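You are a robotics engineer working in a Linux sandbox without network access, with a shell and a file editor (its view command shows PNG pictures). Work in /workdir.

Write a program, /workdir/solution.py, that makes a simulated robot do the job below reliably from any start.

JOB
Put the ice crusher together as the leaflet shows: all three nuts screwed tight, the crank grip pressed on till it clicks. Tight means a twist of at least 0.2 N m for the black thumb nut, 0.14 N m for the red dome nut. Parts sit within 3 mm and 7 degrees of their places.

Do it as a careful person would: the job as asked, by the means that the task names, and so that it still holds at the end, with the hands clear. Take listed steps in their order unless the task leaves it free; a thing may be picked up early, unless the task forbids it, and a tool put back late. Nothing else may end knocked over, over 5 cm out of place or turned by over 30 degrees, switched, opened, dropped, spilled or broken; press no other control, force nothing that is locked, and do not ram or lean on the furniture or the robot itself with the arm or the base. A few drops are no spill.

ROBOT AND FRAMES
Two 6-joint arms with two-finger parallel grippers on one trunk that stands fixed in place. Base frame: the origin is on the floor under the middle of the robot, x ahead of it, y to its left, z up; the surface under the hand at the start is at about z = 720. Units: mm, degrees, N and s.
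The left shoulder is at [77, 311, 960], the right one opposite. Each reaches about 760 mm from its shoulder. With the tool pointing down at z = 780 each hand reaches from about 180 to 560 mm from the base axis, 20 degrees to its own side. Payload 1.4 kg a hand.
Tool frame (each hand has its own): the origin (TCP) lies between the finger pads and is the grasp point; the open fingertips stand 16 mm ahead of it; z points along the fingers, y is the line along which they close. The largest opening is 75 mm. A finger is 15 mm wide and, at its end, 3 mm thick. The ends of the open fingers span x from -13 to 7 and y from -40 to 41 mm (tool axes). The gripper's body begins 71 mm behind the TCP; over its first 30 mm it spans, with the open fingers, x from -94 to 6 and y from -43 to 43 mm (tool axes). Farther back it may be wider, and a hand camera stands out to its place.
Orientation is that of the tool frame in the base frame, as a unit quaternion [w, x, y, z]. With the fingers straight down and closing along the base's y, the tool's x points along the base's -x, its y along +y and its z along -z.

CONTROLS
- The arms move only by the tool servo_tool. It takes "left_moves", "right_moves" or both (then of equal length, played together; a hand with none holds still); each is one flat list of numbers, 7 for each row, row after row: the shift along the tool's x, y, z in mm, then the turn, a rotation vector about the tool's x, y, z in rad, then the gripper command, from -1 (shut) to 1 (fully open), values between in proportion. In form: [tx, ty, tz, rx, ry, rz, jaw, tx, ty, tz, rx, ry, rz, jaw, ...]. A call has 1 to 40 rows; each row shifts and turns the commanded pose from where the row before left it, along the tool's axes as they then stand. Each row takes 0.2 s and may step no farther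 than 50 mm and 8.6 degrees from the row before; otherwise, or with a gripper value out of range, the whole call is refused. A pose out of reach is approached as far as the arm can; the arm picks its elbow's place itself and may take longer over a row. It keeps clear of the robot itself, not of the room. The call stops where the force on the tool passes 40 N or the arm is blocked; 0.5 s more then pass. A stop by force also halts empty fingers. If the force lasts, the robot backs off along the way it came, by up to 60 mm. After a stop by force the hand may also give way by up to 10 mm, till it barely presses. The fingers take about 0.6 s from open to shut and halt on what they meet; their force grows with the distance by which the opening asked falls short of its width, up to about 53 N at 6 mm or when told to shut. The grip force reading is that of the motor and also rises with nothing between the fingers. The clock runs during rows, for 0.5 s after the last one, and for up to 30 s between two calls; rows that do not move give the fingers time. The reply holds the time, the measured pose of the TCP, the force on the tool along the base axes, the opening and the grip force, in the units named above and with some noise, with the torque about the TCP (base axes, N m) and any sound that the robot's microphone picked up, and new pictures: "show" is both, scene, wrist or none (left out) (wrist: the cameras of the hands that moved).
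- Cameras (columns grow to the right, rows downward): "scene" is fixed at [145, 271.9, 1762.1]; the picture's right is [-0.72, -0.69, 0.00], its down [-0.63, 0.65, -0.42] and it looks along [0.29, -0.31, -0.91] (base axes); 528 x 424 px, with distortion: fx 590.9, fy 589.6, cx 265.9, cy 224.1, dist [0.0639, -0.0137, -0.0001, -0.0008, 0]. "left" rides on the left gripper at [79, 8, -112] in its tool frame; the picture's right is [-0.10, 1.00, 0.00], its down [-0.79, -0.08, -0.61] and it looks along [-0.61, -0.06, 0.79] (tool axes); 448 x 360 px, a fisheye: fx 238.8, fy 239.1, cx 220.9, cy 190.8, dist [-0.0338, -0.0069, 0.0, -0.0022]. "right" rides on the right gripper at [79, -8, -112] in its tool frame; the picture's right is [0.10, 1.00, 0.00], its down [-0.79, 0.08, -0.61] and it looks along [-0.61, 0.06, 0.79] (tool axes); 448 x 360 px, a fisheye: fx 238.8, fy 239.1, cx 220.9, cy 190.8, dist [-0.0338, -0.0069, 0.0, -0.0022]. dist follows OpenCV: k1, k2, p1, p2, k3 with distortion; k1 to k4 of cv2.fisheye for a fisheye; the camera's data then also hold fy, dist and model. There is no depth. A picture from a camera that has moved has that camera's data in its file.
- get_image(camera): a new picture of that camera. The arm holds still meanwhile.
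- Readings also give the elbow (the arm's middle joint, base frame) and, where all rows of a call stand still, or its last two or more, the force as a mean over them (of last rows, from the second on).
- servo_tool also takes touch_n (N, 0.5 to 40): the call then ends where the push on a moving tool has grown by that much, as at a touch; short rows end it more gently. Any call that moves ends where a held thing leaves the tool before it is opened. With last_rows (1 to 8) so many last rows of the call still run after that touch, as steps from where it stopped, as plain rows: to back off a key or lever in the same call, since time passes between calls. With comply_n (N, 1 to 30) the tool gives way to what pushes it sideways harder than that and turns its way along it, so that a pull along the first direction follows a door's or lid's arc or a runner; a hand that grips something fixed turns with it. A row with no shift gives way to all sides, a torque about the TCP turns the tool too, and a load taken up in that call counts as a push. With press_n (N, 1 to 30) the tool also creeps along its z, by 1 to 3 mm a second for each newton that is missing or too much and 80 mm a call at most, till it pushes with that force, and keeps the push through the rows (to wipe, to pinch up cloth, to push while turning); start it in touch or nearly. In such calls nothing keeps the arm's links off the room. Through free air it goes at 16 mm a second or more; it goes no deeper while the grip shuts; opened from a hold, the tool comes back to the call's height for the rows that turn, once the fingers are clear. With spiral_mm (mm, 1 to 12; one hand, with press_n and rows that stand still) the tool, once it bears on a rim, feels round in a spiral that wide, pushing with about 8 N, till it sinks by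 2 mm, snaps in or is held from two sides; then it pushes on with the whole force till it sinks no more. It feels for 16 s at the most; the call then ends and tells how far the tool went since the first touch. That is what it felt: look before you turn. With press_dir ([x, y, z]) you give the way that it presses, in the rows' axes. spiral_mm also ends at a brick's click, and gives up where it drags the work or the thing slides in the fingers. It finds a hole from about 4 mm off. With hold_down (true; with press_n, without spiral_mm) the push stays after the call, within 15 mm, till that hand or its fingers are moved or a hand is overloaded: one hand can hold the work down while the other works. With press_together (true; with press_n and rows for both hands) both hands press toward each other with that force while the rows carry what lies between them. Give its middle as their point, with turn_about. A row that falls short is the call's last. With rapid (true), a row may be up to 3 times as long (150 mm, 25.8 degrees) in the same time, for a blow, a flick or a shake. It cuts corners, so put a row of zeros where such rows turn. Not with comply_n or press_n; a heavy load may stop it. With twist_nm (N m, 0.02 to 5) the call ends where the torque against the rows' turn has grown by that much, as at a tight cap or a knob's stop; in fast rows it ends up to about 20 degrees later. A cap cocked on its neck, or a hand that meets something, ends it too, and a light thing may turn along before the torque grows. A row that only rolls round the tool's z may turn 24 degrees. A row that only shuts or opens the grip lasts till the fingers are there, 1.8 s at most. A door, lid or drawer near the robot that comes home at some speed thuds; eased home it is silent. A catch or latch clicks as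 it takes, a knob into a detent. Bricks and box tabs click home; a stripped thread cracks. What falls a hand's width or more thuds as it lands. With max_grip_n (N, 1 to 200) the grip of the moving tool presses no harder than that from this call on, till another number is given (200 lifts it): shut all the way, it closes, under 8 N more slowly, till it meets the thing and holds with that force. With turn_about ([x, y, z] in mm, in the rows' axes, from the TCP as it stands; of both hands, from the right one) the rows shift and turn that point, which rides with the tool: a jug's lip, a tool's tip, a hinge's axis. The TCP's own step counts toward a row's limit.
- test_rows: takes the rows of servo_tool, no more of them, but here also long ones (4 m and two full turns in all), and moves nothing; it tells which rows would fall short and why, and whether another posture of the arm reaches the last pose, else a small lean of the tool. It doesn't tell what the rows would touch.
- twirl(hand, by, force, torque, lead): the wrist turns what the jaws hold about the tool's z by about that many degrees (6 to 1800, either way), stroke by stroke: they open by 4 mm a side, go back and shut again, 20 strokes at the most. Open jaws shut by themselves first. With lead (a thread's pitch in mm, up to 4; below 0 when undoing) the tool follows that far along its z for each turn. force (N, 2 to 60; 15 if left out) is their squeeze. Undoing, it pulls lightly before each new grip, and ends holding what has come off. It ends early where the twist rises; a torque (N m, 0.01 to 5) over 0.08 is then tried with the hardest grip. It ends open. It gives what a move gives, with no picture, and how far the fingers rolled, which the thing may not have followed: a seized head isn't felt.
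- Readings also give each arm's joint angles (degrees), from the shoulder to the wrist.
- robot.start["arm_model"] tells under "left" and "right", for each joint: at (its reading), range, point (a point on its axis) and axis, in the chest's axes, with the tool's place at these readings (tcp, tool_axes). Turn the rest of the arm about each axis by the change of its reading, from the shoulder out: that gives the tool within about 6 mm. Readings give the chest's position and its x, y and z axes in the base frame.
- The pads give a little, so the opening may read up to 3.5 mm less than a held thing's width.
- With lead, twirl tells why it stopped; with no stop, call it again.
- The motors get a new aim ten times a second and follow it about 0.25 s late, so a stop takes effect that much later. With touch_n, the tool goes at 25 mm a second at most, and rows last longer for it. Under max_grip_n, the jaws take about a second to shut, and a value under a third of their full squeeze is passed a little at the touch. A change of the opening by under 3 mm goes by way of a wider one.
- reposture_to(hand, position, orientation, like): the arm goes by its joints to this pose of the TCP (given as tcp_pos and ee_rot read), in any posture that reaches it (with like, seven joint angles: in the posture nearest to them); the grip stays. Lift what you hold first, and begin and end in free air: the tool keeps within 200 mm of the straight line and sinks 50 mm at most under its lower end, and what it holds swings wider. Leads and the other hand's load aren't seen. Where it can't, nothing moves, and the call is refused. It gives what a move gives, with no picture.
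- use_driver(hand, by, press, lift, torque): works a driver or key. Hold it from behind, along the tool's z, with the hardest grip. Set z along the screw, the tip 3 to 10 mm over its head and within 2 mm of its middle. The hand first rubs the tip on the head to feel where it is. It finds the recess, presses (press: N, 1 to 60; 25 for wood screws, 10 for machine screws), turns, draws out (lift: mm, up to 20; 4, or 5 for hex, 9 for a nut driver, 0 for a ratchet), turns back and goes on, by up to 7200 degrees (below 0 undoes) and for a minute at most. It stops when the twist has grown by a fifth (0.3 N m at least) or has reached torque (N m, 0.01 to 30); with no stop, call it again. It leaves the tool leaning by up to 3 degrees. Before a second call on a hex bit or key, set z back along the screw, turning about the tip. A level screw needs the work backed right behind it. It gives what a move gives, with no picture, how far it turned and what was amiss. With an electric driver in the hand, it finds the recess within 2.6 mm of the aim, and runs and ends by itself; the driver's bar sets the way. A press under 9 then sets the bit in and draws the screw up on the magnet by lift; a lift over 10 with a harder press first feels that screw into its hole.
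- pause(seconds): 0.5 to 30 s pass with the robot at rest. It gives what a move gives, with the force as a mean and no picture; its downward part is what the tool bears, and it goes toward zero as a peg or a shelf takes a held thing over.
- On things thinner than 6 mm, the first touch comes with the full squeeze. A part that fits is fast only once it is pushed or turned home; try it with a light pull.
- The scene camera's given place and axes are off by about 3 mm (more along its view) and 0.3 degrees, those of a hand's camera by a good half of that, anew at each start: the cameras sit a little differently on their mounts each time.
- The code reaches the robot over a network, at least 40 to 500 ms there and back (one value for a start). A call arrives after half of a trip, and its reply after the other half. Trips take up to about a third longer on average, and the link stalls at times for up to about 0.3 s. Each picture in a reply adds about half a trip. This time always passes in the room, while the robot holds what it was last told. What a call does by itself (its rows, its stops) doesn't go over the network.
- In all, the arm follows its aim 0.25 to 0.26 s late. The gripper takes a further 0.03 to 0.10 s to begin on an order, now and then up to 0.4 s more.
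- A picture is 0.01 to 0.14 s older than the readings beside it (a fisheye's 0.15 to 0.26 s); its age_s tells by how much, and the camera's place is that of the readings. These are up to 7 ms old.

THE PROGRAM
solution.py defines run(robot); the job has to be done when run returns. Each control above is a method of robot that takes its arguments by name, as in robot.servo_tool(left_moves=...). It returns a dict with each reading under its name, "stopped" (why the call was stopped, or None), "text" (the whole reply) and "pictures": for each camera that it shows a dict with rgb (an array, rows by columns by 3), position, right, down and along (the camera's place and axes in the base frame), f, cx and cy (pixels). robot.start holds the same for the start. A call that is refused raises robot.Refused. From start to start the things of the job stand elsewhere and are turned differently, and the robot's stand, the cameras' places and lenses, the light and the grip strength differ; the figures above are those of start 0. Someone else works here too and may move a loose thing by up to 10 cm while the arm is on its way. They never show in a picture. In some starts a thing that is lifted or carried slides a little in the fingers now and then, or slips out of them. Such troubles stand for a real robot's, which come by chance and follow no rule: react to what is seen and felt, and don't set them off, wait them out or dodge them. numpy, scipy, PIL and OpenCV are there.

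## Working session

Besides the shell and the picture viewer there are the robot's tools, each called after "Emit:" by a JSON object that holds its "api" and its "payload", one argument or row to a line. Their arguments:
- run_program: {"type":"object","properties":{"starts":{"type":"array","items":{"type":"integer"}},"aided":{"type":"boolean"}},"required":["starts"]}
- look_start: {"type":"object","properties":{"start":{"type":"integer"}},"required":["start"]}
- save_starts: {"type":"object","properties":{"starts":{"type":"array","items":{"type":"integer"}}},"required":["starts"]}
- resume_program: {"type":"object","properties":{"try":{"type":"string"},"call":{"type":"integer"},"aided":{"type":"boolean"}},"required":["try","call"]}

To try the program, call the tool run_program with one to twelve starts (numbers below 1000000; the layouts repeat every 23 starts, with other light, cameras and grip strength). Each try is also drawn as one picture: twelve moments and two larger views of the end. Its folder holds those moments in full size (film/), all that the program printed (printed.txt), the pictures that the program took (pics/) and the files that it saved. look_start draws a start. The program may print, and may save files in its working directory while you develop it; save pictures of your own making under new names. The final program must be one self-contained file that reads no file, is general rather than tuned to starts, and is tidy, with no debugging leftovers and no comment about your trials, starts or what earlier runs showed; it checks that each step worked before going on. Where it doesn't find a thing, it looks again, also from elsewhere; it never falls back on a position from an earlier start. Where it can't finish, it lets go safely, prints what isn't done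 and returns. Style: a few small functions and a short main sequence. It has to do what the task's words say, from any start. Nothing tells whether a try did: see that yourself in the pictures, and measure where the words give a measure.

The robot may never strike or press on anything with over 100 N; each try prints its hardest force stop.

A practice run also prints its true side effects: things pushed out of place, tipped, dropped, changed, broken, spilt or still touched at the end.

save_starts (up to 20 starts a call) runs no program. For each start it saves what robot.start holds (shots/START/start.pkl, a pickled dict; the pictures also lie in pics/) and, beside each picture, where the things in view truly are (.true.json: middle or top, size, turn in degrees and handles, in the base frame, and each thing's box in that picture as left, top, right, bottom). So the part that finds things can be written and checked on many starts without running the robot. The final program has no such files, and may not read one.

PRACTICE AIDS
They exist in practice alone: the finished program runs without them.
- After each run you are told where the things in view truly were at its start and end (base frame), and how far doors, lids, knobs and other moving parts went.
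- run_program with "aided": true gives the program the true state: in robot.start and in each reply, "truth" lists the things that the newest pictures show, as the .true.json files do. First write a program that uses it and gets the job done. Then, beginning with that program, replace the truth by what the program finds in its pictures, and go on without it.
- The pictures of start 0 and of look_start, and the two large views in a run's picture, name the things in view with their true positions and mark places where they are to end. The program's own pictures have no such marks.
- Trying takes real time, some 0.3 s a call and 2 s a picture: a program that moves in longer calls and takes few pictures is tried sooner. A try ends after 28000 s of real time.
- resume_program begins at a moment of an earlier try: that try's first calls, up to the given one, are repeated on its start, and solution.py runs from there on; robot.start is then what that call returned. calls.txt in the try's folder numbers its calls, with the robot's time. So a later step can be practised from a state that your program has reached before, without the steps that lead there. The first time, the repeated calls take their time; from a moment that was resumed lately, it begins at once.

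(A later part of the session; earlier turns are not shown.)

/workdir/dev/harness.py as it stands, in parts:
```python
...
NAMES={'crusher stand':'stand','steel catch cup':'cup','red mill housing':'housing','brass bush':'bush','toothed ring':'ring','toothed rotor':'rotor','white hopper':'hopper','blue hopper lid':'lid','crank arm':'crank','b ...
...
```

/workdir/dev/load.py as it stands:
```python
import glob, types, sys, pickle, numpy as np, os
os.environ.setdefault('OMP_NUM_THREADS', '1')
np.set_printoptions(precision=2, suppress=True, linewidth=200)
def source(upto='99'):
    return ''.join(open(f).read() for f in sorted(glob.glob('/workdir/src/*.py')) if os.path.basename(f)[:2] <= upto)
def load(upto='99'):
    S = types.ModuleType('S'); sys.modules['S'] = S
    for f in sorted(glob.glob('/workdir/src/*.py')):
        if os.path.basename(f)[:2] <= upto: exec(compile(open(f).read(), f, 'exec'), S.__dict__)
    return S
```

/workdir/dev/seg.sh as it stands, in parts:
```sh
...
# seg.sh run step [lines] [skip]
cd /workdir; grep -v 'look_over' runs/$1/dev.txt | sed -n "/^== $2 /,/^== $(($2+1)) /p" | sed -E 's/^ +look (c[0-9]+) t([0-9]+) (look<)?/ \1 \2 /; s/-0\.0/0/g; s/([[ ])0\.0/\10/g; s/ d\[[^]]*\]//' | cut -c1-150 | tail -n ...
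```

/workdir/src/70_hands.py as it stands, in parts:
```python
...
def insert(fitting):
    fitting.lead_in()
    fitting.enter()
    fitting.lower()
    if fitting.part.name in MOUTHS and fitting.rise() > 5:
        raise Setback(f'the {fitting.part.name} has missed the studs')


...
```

```bash
cd /workdir; seg(){ grep -v look_over runs/$1/dev.txt | sed -n "/^== 0 $2 /,/^\(RECOVERED\|FAILED\)/p" | grep -vE 'glance . stand|^ search|TRUTH|^  width' | sed -E 's/^ +look (c[0-9]+) t([0-9]+) (look<)?/ \1 /; s/-0\.0/0/g; s/ d\[[^]]*\]//; s/ q \[.*//' | cut -c1-110 | sed -n '/DROP/,$p' | head -$3; }; seg 034_start1 crank 22; seg 034_start7 crank 32; seg 034_start10 cup 14; ls -la --time-style=full-iso runs/034_start*/dev.txt | awk '{print $7}' | sort | tail -1
```

```text
DROP from [461.0 -38.1 951.0]
Setback: dropped on purpose
 c120 check_seat<recover r crank sup 0.19 err[90.4 -68.8 199.4] tilt 0/5 yaw -21 st 0.32[1.9 0]
 c123 check_seat<recover r crank sup 0.15 err[83.2 -67.2 191.0] tilt 0/6 yaw -34 st 0.33[1.9 0]
 take crank c123 t243 right pitch 52 at [492.3 -81.9 901.2]
 c126 glance r crank sup 0.06 err[92.7 -109.1 180.5] tilt 0/24 yaw -42
Setback: the crank is not where it should be
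 take crank c135 t270 right pitch 52 at [492.6 -83.2 902.1]
 c140 glance r crank sup 0.06 err[93.1 -108.9 181.2] tilt 0/24 yaw -43
Setback: the crank is not where it should be
 take crank c149 t296 right pitch 52 at [493.5 -82.9 902.7]
 c154 glance r crank sup 0.06 err[86.7 -106.6 179.1] tilt 0/20 yaw -49
Setback: the crank is not where it should be
 take crank c161 t321 right pitch 52 at [491.0 -81.0 901.1]
 c166 glance r crank sup 0.28 err[93.1 -110.3 179.4] tilt 0/27 yaw -41
 c169 glance r crank sup 0.25 err[97.6 -111.8 180.0] tilt 0/29 yaw -37
Setback: the fingers missed the crank
 take crank c180 t354 right pitch 52 at [494.4 -84.7 902.5]
 c185 glance r crank sup 0.06 err[93.6 -111.6 177.8] tilt 0/24 yaw -38
Setback: the crank is not where it should be
FAILED crank
DROP from [451.8 -260.3 935.1]
Setback: dropped on purpose
 detect crank True c158 t281 [408.5 -551.4 740.5] tilt 175 best 0.51
 detect crank True c161 t292 [428.2 -533.0 739.0] tilt 175 best 0.40
 take crank c161 t292 right pitch 133 at [428.2 -533.0 739.0]
 c164 glance r crank sup 0.35 err[82.5 -315.9 -10.9] tilt 90/164 yaw -10
 c169 glance r crank sup 0.35 err[80.5 -315.4 -13.8] tilt 90/160 yaw -10
  ! follow c170 stopped in row 5 (right hand): the force on the tool passed its limit at 49 N (the readings ar
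Setback: the fingers missed the crank
 detect crank True c187 t339 [408.1 -556.0 739.8] tilt 179 best 0.43
 detect crank True c190 t348 [409.2 -556.2 738.4] tilt 170 best 0.41
 take crank c190 t348 right pitch 122 at [409.2 -556.2 738.4]
 c193 glance r crank sup 0.34 err[59.4 -334.7 -9.4] tilt 90/164 yaw -7
 c198 glance r crank sup 0.14 err[63.7 -332.5 -16.2] tilt 90/162 yaw -6
Setback: the fingers missed the crank
 detect crank True c217 t391 [656.1 -344.5 732.4] tilt 89 best 0.37
 detect crank False c220 t402 [656.1 -344.5 732.4] tilt 89 best 0.22
 detect crank True c238 t440 [368.7 -161.1 741.3] tilt 88 best 0.80
 detect crank True c241 t457 [369.7 -161.3 741.2] tilt 85 best 0.59
 rake crank c241 t457 [369.7 -161.3 741.2]
 c246 glance l crank sup 0.84 err[-3.5 6.0 0.8] tilt 90/87 yaw -1
  ! follow c262 right hand out of reach, approached as far as the arm can: row 12 (row 12: the arm would meet 
  ! follow c264 right hand out of reach, approached as far as the arm can: row 1 (row 1: the arm would meet th
  ! follow c266 right hand out of reach, approached as far as the arm can: row 5 (row 5: the arm would meet th
 detect crank True c267 t519 [339.2 -149.4 741.4] tilt 88 best 0.76
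 detect crank True c270 t532 [339.3 -149.1 741.4] tilt 87 best 0.66
 rake crank c270 t532 [339.3 -149.1 741.4]
 c275 glance r crank sup 0.55 err[-4.1 3.4 -0.9] tilt 57/83 yaw 3
 detect crank True c291 t576 [324.5 -126.9 740.6] tilt 71 best 0.47
 detect crank True c294 t588 [662.7 -322.9 740.5] tilt 179 best 0.40
 rake crank c294 t588 [662.7 -322.9 740.5]
Setback: no hand can take the crank
DROP from [337.3 112.6 993.6]
Setback: dropped on purpose
 detect cup True c226 t531 [346.9 184.5 774.0] tilt 104 best 0.33
 detect cup True c229 t540 [318.3 221.4 770.8] tilt 101 best 0.48
 take cup c229 t540 left pitch 86 at [318.3 221.4 770.8]
 c232 glance l cup sup 0.38 err[-1.4 2.4 3.3] tilt 87/100
 c234 glance l cup sup 0.23 err[-1.9 -1.9 6.1] tilt 87/99
Setback: the fingers missed the cup
 detect cup True c252 t597 [321.2 219.7 765.4] tilt 96 best 0.66
 detect cup True c255 t604 [321.1 220.5 767.5] tilt 98 best 0.64
 take cup c255 t604 left pitch 98 at [321.1 220.5 767.5]
 c258 glance l cup sup 0.39 err[0.5 1.7 3.9] tilt 87/99
 c260 glance l cup sup 0.32 err[-0.6 0.1 4.9] tilt 87/99
Setback: the fingers missed the cup
09:07:07.018013107
```

```bash
cd /workdir; python3 - <<'E'
import pickle,glob,sys
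sys.path.insert(0,'dev')
from harness import NAMES
for f in sorted(glob.glob('runs/0*/log.pkl')):
    try: L=pickle.load(open(f,'rb'))
    except Exception: continue
    for i,e in enumerate(L):
        r=e['rep']
        if 'left the tool' in (r.get('text') or ''):
            s='right' if 'right hand' in r['stopped'] else 'left'
            p=next(x['rep'] for x in L[i-1::-1] if s+'_tcp_pos' in x['rep'])
            a={(t['name'],tuple(t['centre'])):t for t in p.get('truth') or []}; 
            ch=[(NAMES.get(t['name']),[int(x) for x in t['centre']],t['tilt']) for t in r.get('truth') or [] if (t['name'],tuple(t['centre'])) not in a and t['name'] in NAMES]
            print(f.split('/')[1],e.get('n'),r['stopped'][:18],p[s+'_tcp_pos'],'->',r[s+'_tcp_pos'],ch[:2])
E
```

```text
Traceback (most recent call last):
  File "<stdin>", line 8, in <module>
KeyError: 'rep'
```

```bash
cd /workdir && wc -l src/* && cat src/00_head.py src/50_bench.py src/80_find.py
```

```text
    88 src/00_head.py
   160 src/10_solids.py
    91 src/20_parts.py
   220 src/30_vision.py
   241 src/40_arm.py
   171 src/50_bench.py
   350 src/60_plan.py
   490 src/70_hands.py
   205 src/80_find.py
   141 src/90_main.py
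  2157 total
"""Puts the ice crusher together in the leaflet's order.

The motors' readings are some degrees off, so every pose that matters is measured: models of the parts are
fitted to the edges in the pictures, together with the cameras' own poses.  Units: mm, degrees, N.
"""
import collections
import contextlib
import copy
import itertools

import cv2
import numpy as np
from scipy import ndimage
from scipy.spatial import ConvexHull, cKDTree
from scipy.spatial.transform import Rotation

DEG = np.pi / 180
UP = np.array([0., 0., 1.])


class Setback(Exception):
    """A step did not work out."""


# ---------------------------------------------------------------- poses (4 x 4 matrices)

def pose(position=(0, 0, 0), turn=np.eye(3)):
    T = np.eye(4)
    T[:3, :3], T[:3, 3] = turn, position
    return T


def shift(x=0., y=0., z=0.):
    return pose((x, y, z))


def spin(axis, degrees):
    """A turn about axis 0, 1 or 2."""
    T, (i, j) = np.eye(4), ((1, 2), (2, 0), (0, 1))[axis]
    T[i, i] = T[j, j] = np.cos(degrees * DEG)
    T[j, i] = np.sin(degrees * DEG)
    T[i, j] = -T[j, i]
    return T


def inv(T):
    return pose(-T[:3, :3].T @ T[:3, 3], T[:3, :3].T)


def moved(T, points):
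    return points @ T[:3, :3].T + T[:3, 3]


def from_twist(v):
    """The pose of a shift (mm) and a rotation vector (degrees)."""
    return pose(v[:3], cv2.Rodrigues(np.asarray(v[3:], float) * DEG)[0])


def to_twist(T):
    return np.r_[T[:3, 3], Rotation.from_matrix(T[:3, :3]).as_rotvec() / DEG]


def adjoint(T):
    """Takes a small twist from the frame T to the frame in which T is given."""
    return np.block([[T[:3, :3], np.cross(T[:3, 3], T[:3, :3].T).T * DEG], [np.zeros((3, 3)), T[:3, :3]]])


def unit(v):
    return v / (np.linalg.norm(v, axis=-1, keepdims=True) + 1e-12)


def tilt_of(T):
    return np.arccos(np.clip(T[2, 2], -1, 1)) / DEG


def heading(v):
    return np.arctan2(v[1], v[0]) / DEG


def wrap(degrees, period=360):
    return (degrees + period / 2) % period - period / 2


def firmness(*sigmas):
    """The information matrix of six standard deviations."""
    return np.diag(1 / np.array(sigmas, float) ** 2)


# ---------------------------------------------------------------- what stands on the table

FLAT, LEANING = firmness(2, 2, .05, .05, .05, 2), firmness(2, 2, 2, 4, 4, 3)
SEATED, SWIVELS = firmness(.6, .6, .3, .3, .3, 2), firmness(.3, .3, .3, .3, .3, 6)


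def hand_hulls(arm, width):
    """The hand's convex pieces, each with its offset."""
    hulls = [(hull, np.zeros(3)) for hull in arm.hulls]
    return hulls + [(hull, np.array([0, s * width / 2, 0])) for s, f in zip(SIDES, arm.fingers) for hull in f.solids]


def along(stops, pace):
    """Joint angles along a broken line, at most so many degrees apart."""
    return np.vstack([np.linspace(a, b, int(abs((b - a) * [1.2, 1.2, 1.2, 1, 1, .8]).max() / pace) + 2)[1:]
                      for a, b in zip(stops, stops[1:])])


def track(view, part):
    """Measures a held part. Little of it shows, so the grip counts for much, unless the part has slid between the pads."""
    belief, firm, finds = part.belief, part.info, []
    slides = shift(*-4 * part.parent.T[2, :3]) @ belief, adjoint(belief).T @ firmness(4, .6, 4, .7, 7, 1) @ adjoint(belief)
    for start, info in ((belief, firm), slides):
        part.put(start, part.parent, info)
        sweep([view], part, [part])
        gained = fit([view], [part], [part], (4, 2) if info is firm else (6, 4, 2))
        step = np.linalg.solve(gained + 10 * info, (gained + info) @ to_twist(inv(start) @ part.local))
        finds.append((support([view], part), start @ from_twist(step)))
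    (stayed, near), (slid, far) = finds
    has_slid = slid > 1.6 * stayed + .03
    turn = to_twist(inv(belief) @ near)[5] * (stayed > .5 and part.name in WINGED)
    part.put(far if has_slid else belief @ spin(2, turn), part.parent, firm)
    part.local = far if has_slid else near


class Room:
    """The obstacles, as points, and how far a hand stays from them."""

    def __init__(self, bench, without=None):
        bodies = [b for b in bench.known + bench.furniture if without not in b.chain() and not bench.holder(b)]
        self.ground, self.points = bench.ground, np.vstack([moved(b.T, b.skin) for b in bodies])
        self.few = thinned(self.points, 9)
        self.tree = cKDTree(self.few)

    def limb_gap(self, T, q):
        """The least distance between anything and the wrist or forearm behind a hand at T."""
        wrist = T @ shift(-44, 0, -166.35) @ spin(2, -q[5])
        bent = wrist @ spin(0, q[4])
        forearm = bent @ shift(z=-74) @ spin(1, -q[3])
        steps = np.arange(0, -220, -30)[:, None]
        cores = np.vstack([moved(wrist, steps[:3] * [1, 0, 0]), moved(bent, steps[1:3] * UP), moved(forearm, steps * UP)])
        return self.tree.query(cores)[0].min() - 42

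    def gap(self, hulls, T, limit, rough=False):
        """The least distance, up to a limit, between anything and these pieces of a hand at T."""
        corners = moved(T, np.vstack([hull.corners + offset for hull, offset in hulls]))
        points = self.few if rough else self.points
        points = points[points[:, 2] > corners[:, 2].min() - limit]
        points = moved(inv(T), points[((points > corners.min(0) - limit) & (points < corners.max(0) + limit)).all(1)])
        return min(limit, (corners[:, 2] - self.ground(corners, 4)).min() + 3,
                   *(hull.distance(points - offset).min(initial=limit) for hull, offset in hulls))


class Bench:
    """The robot and all that it knows of the table."""

    def __init__(self, robot):
        self.robot, self.arms = robot, [Arm(robot, side) for side in ('left', 'right')]
        self.board, self.random = Body('board', SHAPES['board'], gap=50), np.random.default_rng(0)
        self.parts = [Body(name, SHAPES[name]) for name in ['stand'] + [name for name, _ in STEPS]]
        leaflet = Hull('paper', [(x, y, z) for x in (-215, 305) for y, z in ((235, 0), (370, 270), (420, 270), (420, 0))])
        self.kept_free, self.mishaps, self.handled = [], [], None
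        self.chest = Body('chest', [box('hand', (0, 162), (-440, 440), (800, 856))], gap=12)
        self.furniture = [self.chest, Body('leaflet', [leaflet], parent=self.board, gap=12)]

    @property
    def known(self):
        """The parts whose whereabouts are known; a lost one has no prior."""
        return [part for part in self.parts if self.holder(part) or part.chain()[-1].info is not None]

    def part(self, name):
        return next(part for part in self.parts if part.name == name)

    def holder(self, body):
        return next((arm for arm in self.arms if arm.hand in body.chain()), None)

    def ground(self, points, margin=0):
        x, y, _ = abs(moved(inv(self.board.T), points)).T
        return np.where((x < 299 + margin) & (y < 149 + margin), BOARD, TABLE)

    def lay(self, part, T, eye=None):
        """Notes that a part lies loose at about this pose; it is slid along the line of sight till it has support."""
        for _ in range(2):
            skin = moved(T, part.skin)
            ray = UP if eye is None else unit(eye - skin.mean(0))
            T = shift(*ray * (self.ground(skin) - skin[:, 2]).max() / ray[2]) @ T
        on_edge = np.ptp(self.ground(skin, 3) + self.ground(skin, -3)) > 0 and part.name != 'stand'
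        if tilt_of(T) < 35 and not on_edge:
            part.put(shift(*T[:2, 3], self.ground(skin).max()) @ spin(2, heading(T[:2, 0])), None, FLAT)
        else:
            part.put(T, None, LEANING)

    def shoot(self, arm):
        picture = self.robot.get_image(camera=arm.side)['pictures'][arm.side]
        expected, firm = arm.model.expect(arm.q)
        arm.hand.put(expected, None, firm)
        return View(picture, arm.camera, [self.board, *self.known, *arm.fingers, arm.palm])

    def look(self, arm, *subjects):
        """Takes a picture; measures the hand's pose from the things around it, and the subjects' poses too."""
        view, things = self.shoot(arm), [self.board] + [b for b in self.known if not self.holder(b)]
        subjects = [b for b in subjects if b in things]
        marks = [b for b in things if not set(b.chain()) & set(subjects)]
        sweep([view], arm.hand, marks)
        fit([view], [arm.hand], marks, (6, 3))
        for body in subjects:
            if body.info is not SEATED:
                sweep([view], body, [b for b in things if body in b.chain()])
        gained = fit([view], [arm.hand, *subjects], things, (4, 2))
        arm.model.learn(arm.q, arm.hand.local, gained[:6, :6] / 4)
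        if arm.load:
            track(view, arm.load)
        return view

    def route(self, arm, goal, roundabout):
        """Joint angles along a way to the goal that keeps clear of everything."""
        room, hulls = Room(self), hand_hulls(arm, max(arm.width, 37.5 * (arm.jaw + 1)))
        if arm.load:
            hulls.append((Hull('hand', moved(arm.load.local, arm.load.skin[::5])), np.zeros(3)))

        def gap(q):
            T = arm.model.pose_at(q)
            return min(room.gap(hulls, T, 25, True), room.limb_gap(T, q))

        def free(q):
            return gap(q) >= min(margin, *(least - 2 + 1.5 * abs(q - end).max() for end, least in ends))

        ends = [(q, gap(q)) for q in (arm.q, goal)]
        for attempt in range(20 * roundabout, 900):
            size, margin = min(attempt / 40, 1) ** .5 + attempt / 900, np.interp(attempt, (100, 700), (25, 9))
            lift = self.random.uniform([-12, -40, -20, -25, -15, -30], [12, -5, 30, 25, 15, 30], (2, 6)) * size
            vias = np.array([arm.q, goal]) + lift * self.random.uniform(.3, 1.2, (2, 1))
            stops = [arm.q, *(vias.clip(LOWEST + 4, HIGHEST - 4) if attempt else []), goal]
            if all(map(free, self.random.permutation(along(stops, 2)))):
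                return along(stops, 6)
        raise Setback(f'no free way for the {arm.side} hand')

    def travel(self, arm, T):
        """Takes a hand to a pose; by another way if the robot itself is in the first one."""
        goal = arm.model.joints_for(T)
        for attempt in range(3):
            done = arm.follow(self.route(arm, goal, attempt), rest=3)
            trouble = arm.reply['stopped']
            arm.anchor()
            if trouble:
                raise Setback(trouble)
            if done or abs(arm.q - goal).max() < 3:
                return
        raise Setback(f'the {arm.side} arm fell short')

    def park(self, arm):
        T = shift(250, 470 * arm.sign, 1000) @ aimed(35 * arm.sign, 0)
        if np.linalg.norm(arm.hand.T[:3, 3] - T[:3, 3]) > 40:
            self.travel(arm, T)

    def visit(self, arm, T):
        """Takes a hand to a pose, with the other one out of its way."""
        self.park(self.arms[arm is self.arms[0]])
        self.travel(arm, T)


# ---------------------------------------------------------------- finding things

LAYERS = np.array([3, 7, 11, 15, 20, 26, 32, 38, 48, 58, 68, 82, 96, 112])
PLAIN = .25                             # the least support for a thing that is newly found
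FALLEN = 5                              # by so many edge points a fallen pose must beat an upright one
FALLS = {'nut': (90, 180), 'dome': (90, 180), 'cup': (90, 180), 'bush': (90,), 'ring': (90,), 'rotor': (90,), 'grip': (90,),
         'housing': (108,), 'crank': (-90, 90, 180)}
EASIEST_FIRST = ('stand', 'housing', 'lid', 'hopper', 'bush', 'dome', 'grip', 'nut', 'ring', 'cup', 'crank', 'rotor')
Find = collections.namedtuple('Find', 'support T edges score')


def attitudes(body, tilt):
    """The poses in which a body may lie with its axis tilted so far and its middle over the origin."""
    lying = spin(0, tilt) @ shift(*-body.middle)
    lying = raised(lying, -moved(lying, body.skin)[:, 2].min())
    winged = body.name in WINGED
    yaws = range(0, 360 if body.name == 'crank' or tilt % 180 else 180 if winged else 1, (12 if winged else 20) if tilt else 6)
    return [spin(2, yaw) @ lying for yaw in yaws]


class Lattice:
    """Points over the table, and how well some views agree on a material at them, apart from the known parts."""

    def __init__(self, bench, views, half=(470, 240), step=4):
        self.views, self.frame, self.step, self.maps = views, bench.board.T, step, {}
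        self.floor = moved(self.frame, np.mgrid[-half[0]:half[0]:step, -half[1]:half[1]:step, :1][..., 0].transpose(1, 2, 0))
        self.floor[..., 2] = bench.ground(self.floor.reshape(-1, 3)).reshape(self.floor.shape[:2])
        self.shown = [np.float32(view.usable & ~view.covered(bench.known, 1)) for view in views]
        self.table = (self.agreement('wood', 0) > .4).sum(0) > 15 if bench.board.info is not None else True

    def agreement(self, look, layer):
        if (look, layer) not in self.maps:
            total, count = np.log(.1), 1
            for view, shown in zip(self.views, self.shown):
                pixels = view.project(self.floor + LAYERS[layer] * UP)
                weight = 2 * lookup(shown, pixels)
                total, count = total + weight * lookup(view.materials[look], pixels), count + weight
            self.maps[look, layer] = np.exp(total / count)
        return self.maps[look, layer]

    def match(self, skins, turn):
        """For each place: how much better a body, so turned, agrees with the views than the space around it does."""
        skins = [(look, moved(turn, skin)) for look, skin in skins]
        reach, score = int(max(abs(skin[:, :2]).max() for _, skin in skins) / self.step) + 5, 0
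        shapes = {look: np.zeros((len(LAYERS), 2 * reach + 1, 2 * reach + 1), bool) for look, _ in skins}
        for look, skin in skins:
            i, j = (skin[:, :2] / self.step + reach).round().astype(int).T
            shapes[look][abs(skin[:, 2:] - LAYERS).argmin(1), i, j] = True
        solid = np.any(list(shapes.values()), axis=0)
        halo = ndimage.maximum_filter(solid, (1, 7, 7)) & ~ndimage.maximum_filter(solid, 3)
        for look, shape in shapes.items():
            for k in np.flatnonzero(shape.any((1, 2))):
                kernel = shape[k] - halo[k] * min(shape[k].sum() / halo[k].sum().clip(1), 1.)
                score = score + cv2.filter2D(self.agreement(look, k), -1, kernel, borderType=cv2.BORDER_REPLICATE)
        return score / solid.sum()

    def candidates(self, body, tilt, count):
        """The likeliest poses of a body whose axis is tilted so far, each with its score."""
        skins = [(s.look, s.skin(self.step * .7)) for s in body.solids if s.look in TINTS]
        turns = attitudes(body, tilt)
        scores = np.array([self.match(skins, turn) for turn in turns])
        best = scores.max(0) * (np.maximum.accumulate(np.atleast_1d(self.table)))
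        peaks = sorted(np.argwhere(best == ndimage.maximum_filter(best, 9)), key=lambda cell: -best[tuple(cell)])
        return [(best[i, j], pose(self.floor[i, j], self.frame[:3, :3]) @ turns[scores[:, i, j].argmax()])
                for i, j in peaks[:count]]


def leanings(bench, part, T):
    """The ways in which a part at about this pose may rest: flat, or leaning on the board's edge."""
    skin = moved(T, part.skin)
    out = moved(inv(bench.board.T), skin.mean(0))[:2] / [299, 149]
    axis = bench.board.T[:3, :3] @ np.cross(UP, np.r_[np.sign(out) * (abs(out) == abs(out).max()), 0])
    for lean in (0, 12, 24) if np.ptp(bench.ground(skin)) and part.name != 'stand' else (0,):
        leant = from_twist(np.r_[skin.mean(0), lean * axis]) @ shift(*-skin.mean(0)) @ T
        points = moved(leant, part.skin)
        yield raised(leant, (bench.ground(points) - points[:, 2]).max())


def verify(bench, views, part, T, score):
    """Fits a part to the nearest views from a first guess."""
    middle = moved(T, part.middle)
    views = [view for view in views if view.holds(view.project(middle[None]))[0]]
    views = sorted(views, key=lambda view: np.linalg.norm(view.camera.T[:3, 3] - middle))[:4]
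    own = adjoint(inv(T) @ shift(*middle))
    part.put(T, None, np.linalg.inv(own @ np.diag([4, 4, 1, 3, 3, 6]) ** 2 @ own.T))
    for view in views:
        view.bodies = [bench.board, *bench.known]
    fit(views, [part], [part], (5, 3, 2))
    return Find(support(views, part), part.local, (evidence(views, part) - .25).sum(), score)


def detect(bench, views, part):
    """Looks for a part all over some views; tells whether it is found."""
    before = part.T
    part.put(before)
    lattice, tilts = Lattice(bench, views), (0, *FALLS.get(part.name, ()))
    guesses = [guess for tilt in tilts for guess in lattice.candidates(part, tilt, 3 if tilt else 7)]
    least = .35 * max(score for score, _ in guesses)
    finds = [verify(bench, views, part, trial, score)
             for score, T in guesses if score >= least for trial in leanings(bench, part, T)]
    taken = cKDTree(Room(bench, part).points)
    finds = [find for find in finds if np.mean(taken.query(moved(find.T, part.skin))[0] < 4) < .2]
    bench.results = finds
    best = max(finds, key=lambda find: find.support + find.score / 2, default=None)
    if best is None or best.support < PLAIN:
        part.put(before)
        return False
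    rivals = [find for find in finds if np.linalg.norm(moved(find.T - best.T, part.middle)) < 12]
    middle = moved(best.T, part.middle)
    if part.radius < 25 and any(45 < tilt_of(find.T) < 135 and find.support > .7 * best.support for find in rivals):
        floor = shift(*middle[:2], bench.ground(middle[None])[0])
        rivals += [verify(bench, views, part, floor @ T, 0) for T in attitudes(part, 90)]
    bench.results = finds + rivals
    bench.lay(part, max(rivals, key=lambda find: find.edges - FALLEN * (tilt_of(find.T) > 45)).T)
    return True


def overview(bench):
    """Views from high up, which need nothing to be known."""
    views = []
    for arm in bench.arms:
        for turn, reach in ((15, 270), (-35, 340)):
            bench.visit(arm, arm.model.shoulder @ spin(2, turn * arm.sign) @ shift(reach, 0, 15) @ aimed(0, 0))
            view = bench.shoot(arm)
            sweep([view], arm.camera, arm.fingers)
            fit([view], [arm.camera], arm.fingers, (6, 4, 2))
            views.append(view.freeze(arm, bench.chest))
    return views


def find_board(bench, views):
    """Finds the board, and by it the true poses from which the views were taken."""
    bench.board.put(shift(430, 0, TABLE) @ spin(2, -90))
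    T = Lattice(bench, views, (750, 380), 8).candidates(bench.board, 0, 1)[0][1]
    T = pose((*T[:2, 3], TABLE), T[:3, :3]) @ spin(2, 180 * (T[:2, 1] @ T[:2, 3] < 0))
    free, results = [bench.board] + [view.camera.parent for view in views], []
    for guess in (0, -30, 30):
        bench.board.put(T @ shift(guess), None, firmness(40, 40, .05, .05, .05, 8))
        for view, hand in zip(views, free[1:]):
            view.bodies, hand.local = [bench.board], hand.belief
        for reaches in ((12, 8, 5), (8, 5, 3, 2)):
            for view, hand in zip(views, free[1:]):
                sweep([view], hand)
            fit(views, free, None, reaches)
        offs = [(to_twist(inv(hand.belief) @ hand.local), hand.info) for hand in free[1:]]
        doubt = sum(off @ info @ off for off, info in offs) / 250
        results.append((support(views, bench.board) - doubt, [body.local for body in free]))
    found, poses = max(results, key=lambda result: result[0])
    for body, local in zip(free, poses):
        body.local = local
    if found < .2:
        raise Setback('the board is nowhere to be seen')


def look_over(bench, points, skip=0, distances=(230, 270)):
    """Views onto some points of the table."""
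    views, plans = [], []
    for point in points:
        with contextlib.suppress(Setback):
            plans.append(choose_view(bench, point, bench.arms, skip, distances))
    for arm, T in sorted(plans, key=lambda plan: plan[0].sign):
        with contextlib.suppress(Setback):
            bench.visit(arm, T)
            views.append(bench.look(arm).freeze(arm, bench.chest))
    return views


def all_over(bench):
    return moved(bench.board.T, np.array(list(itertools.product((-230, 0, 230), (-100, 100), [0]))))


def make_sure(bench, views, part):
    """Which way up a nut or a fallen part lies shows only from close by; tells whether it is still found."""
    if part.name != 'nut' and tilt_of(part.T) < 45:
        return True
    return detect(bench, views + look_over(bench, [moved(part.T, part.middle)], 0, (45, 80, 130, 200)), part)


def search(bench, part):
    """Finds a part that is not where it was: nearby at first, then all over the table."""
    near, views = np.r_[part.T[:2, 3], BOARD + 70 * (part.name == 'stand')], []
    part.put(part.T)
    for attempt in range(4):
        around = near + np.array([(0, 0, 0), (-50, 80, 0), (-50, -80, 0)])
        views += look_over(bench, all_over(bench) if attempt % 2 else around, attempt // 2)
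        if views and detect(bench, views, part) and make_sure(bench, views, part):
            return
    raise Setback(f'the {part.name} is nowhere to be seen')


def survey(bench):
    """Finds the board and the stand from high up, and then all the parts from nearer."""
    views = overview(bench)
    find_board(bench, views)
    for part in bench.parts:
        part.put(bench.board.T)
    detect(bench, views, bench.part('stand'))
    views += look_over(bench, all_over(bench))
    parts = sorted(bench.parts, key=lambda part: EASIEST_FIRST.index(part.name))
    for part in parts:
        detect(bench, views, part)
    for part in parts:
        if part not in bench.known or not make_sure(bench, views, part):
            with contextlib.suppress(Setback):
                search(bench, part)
```

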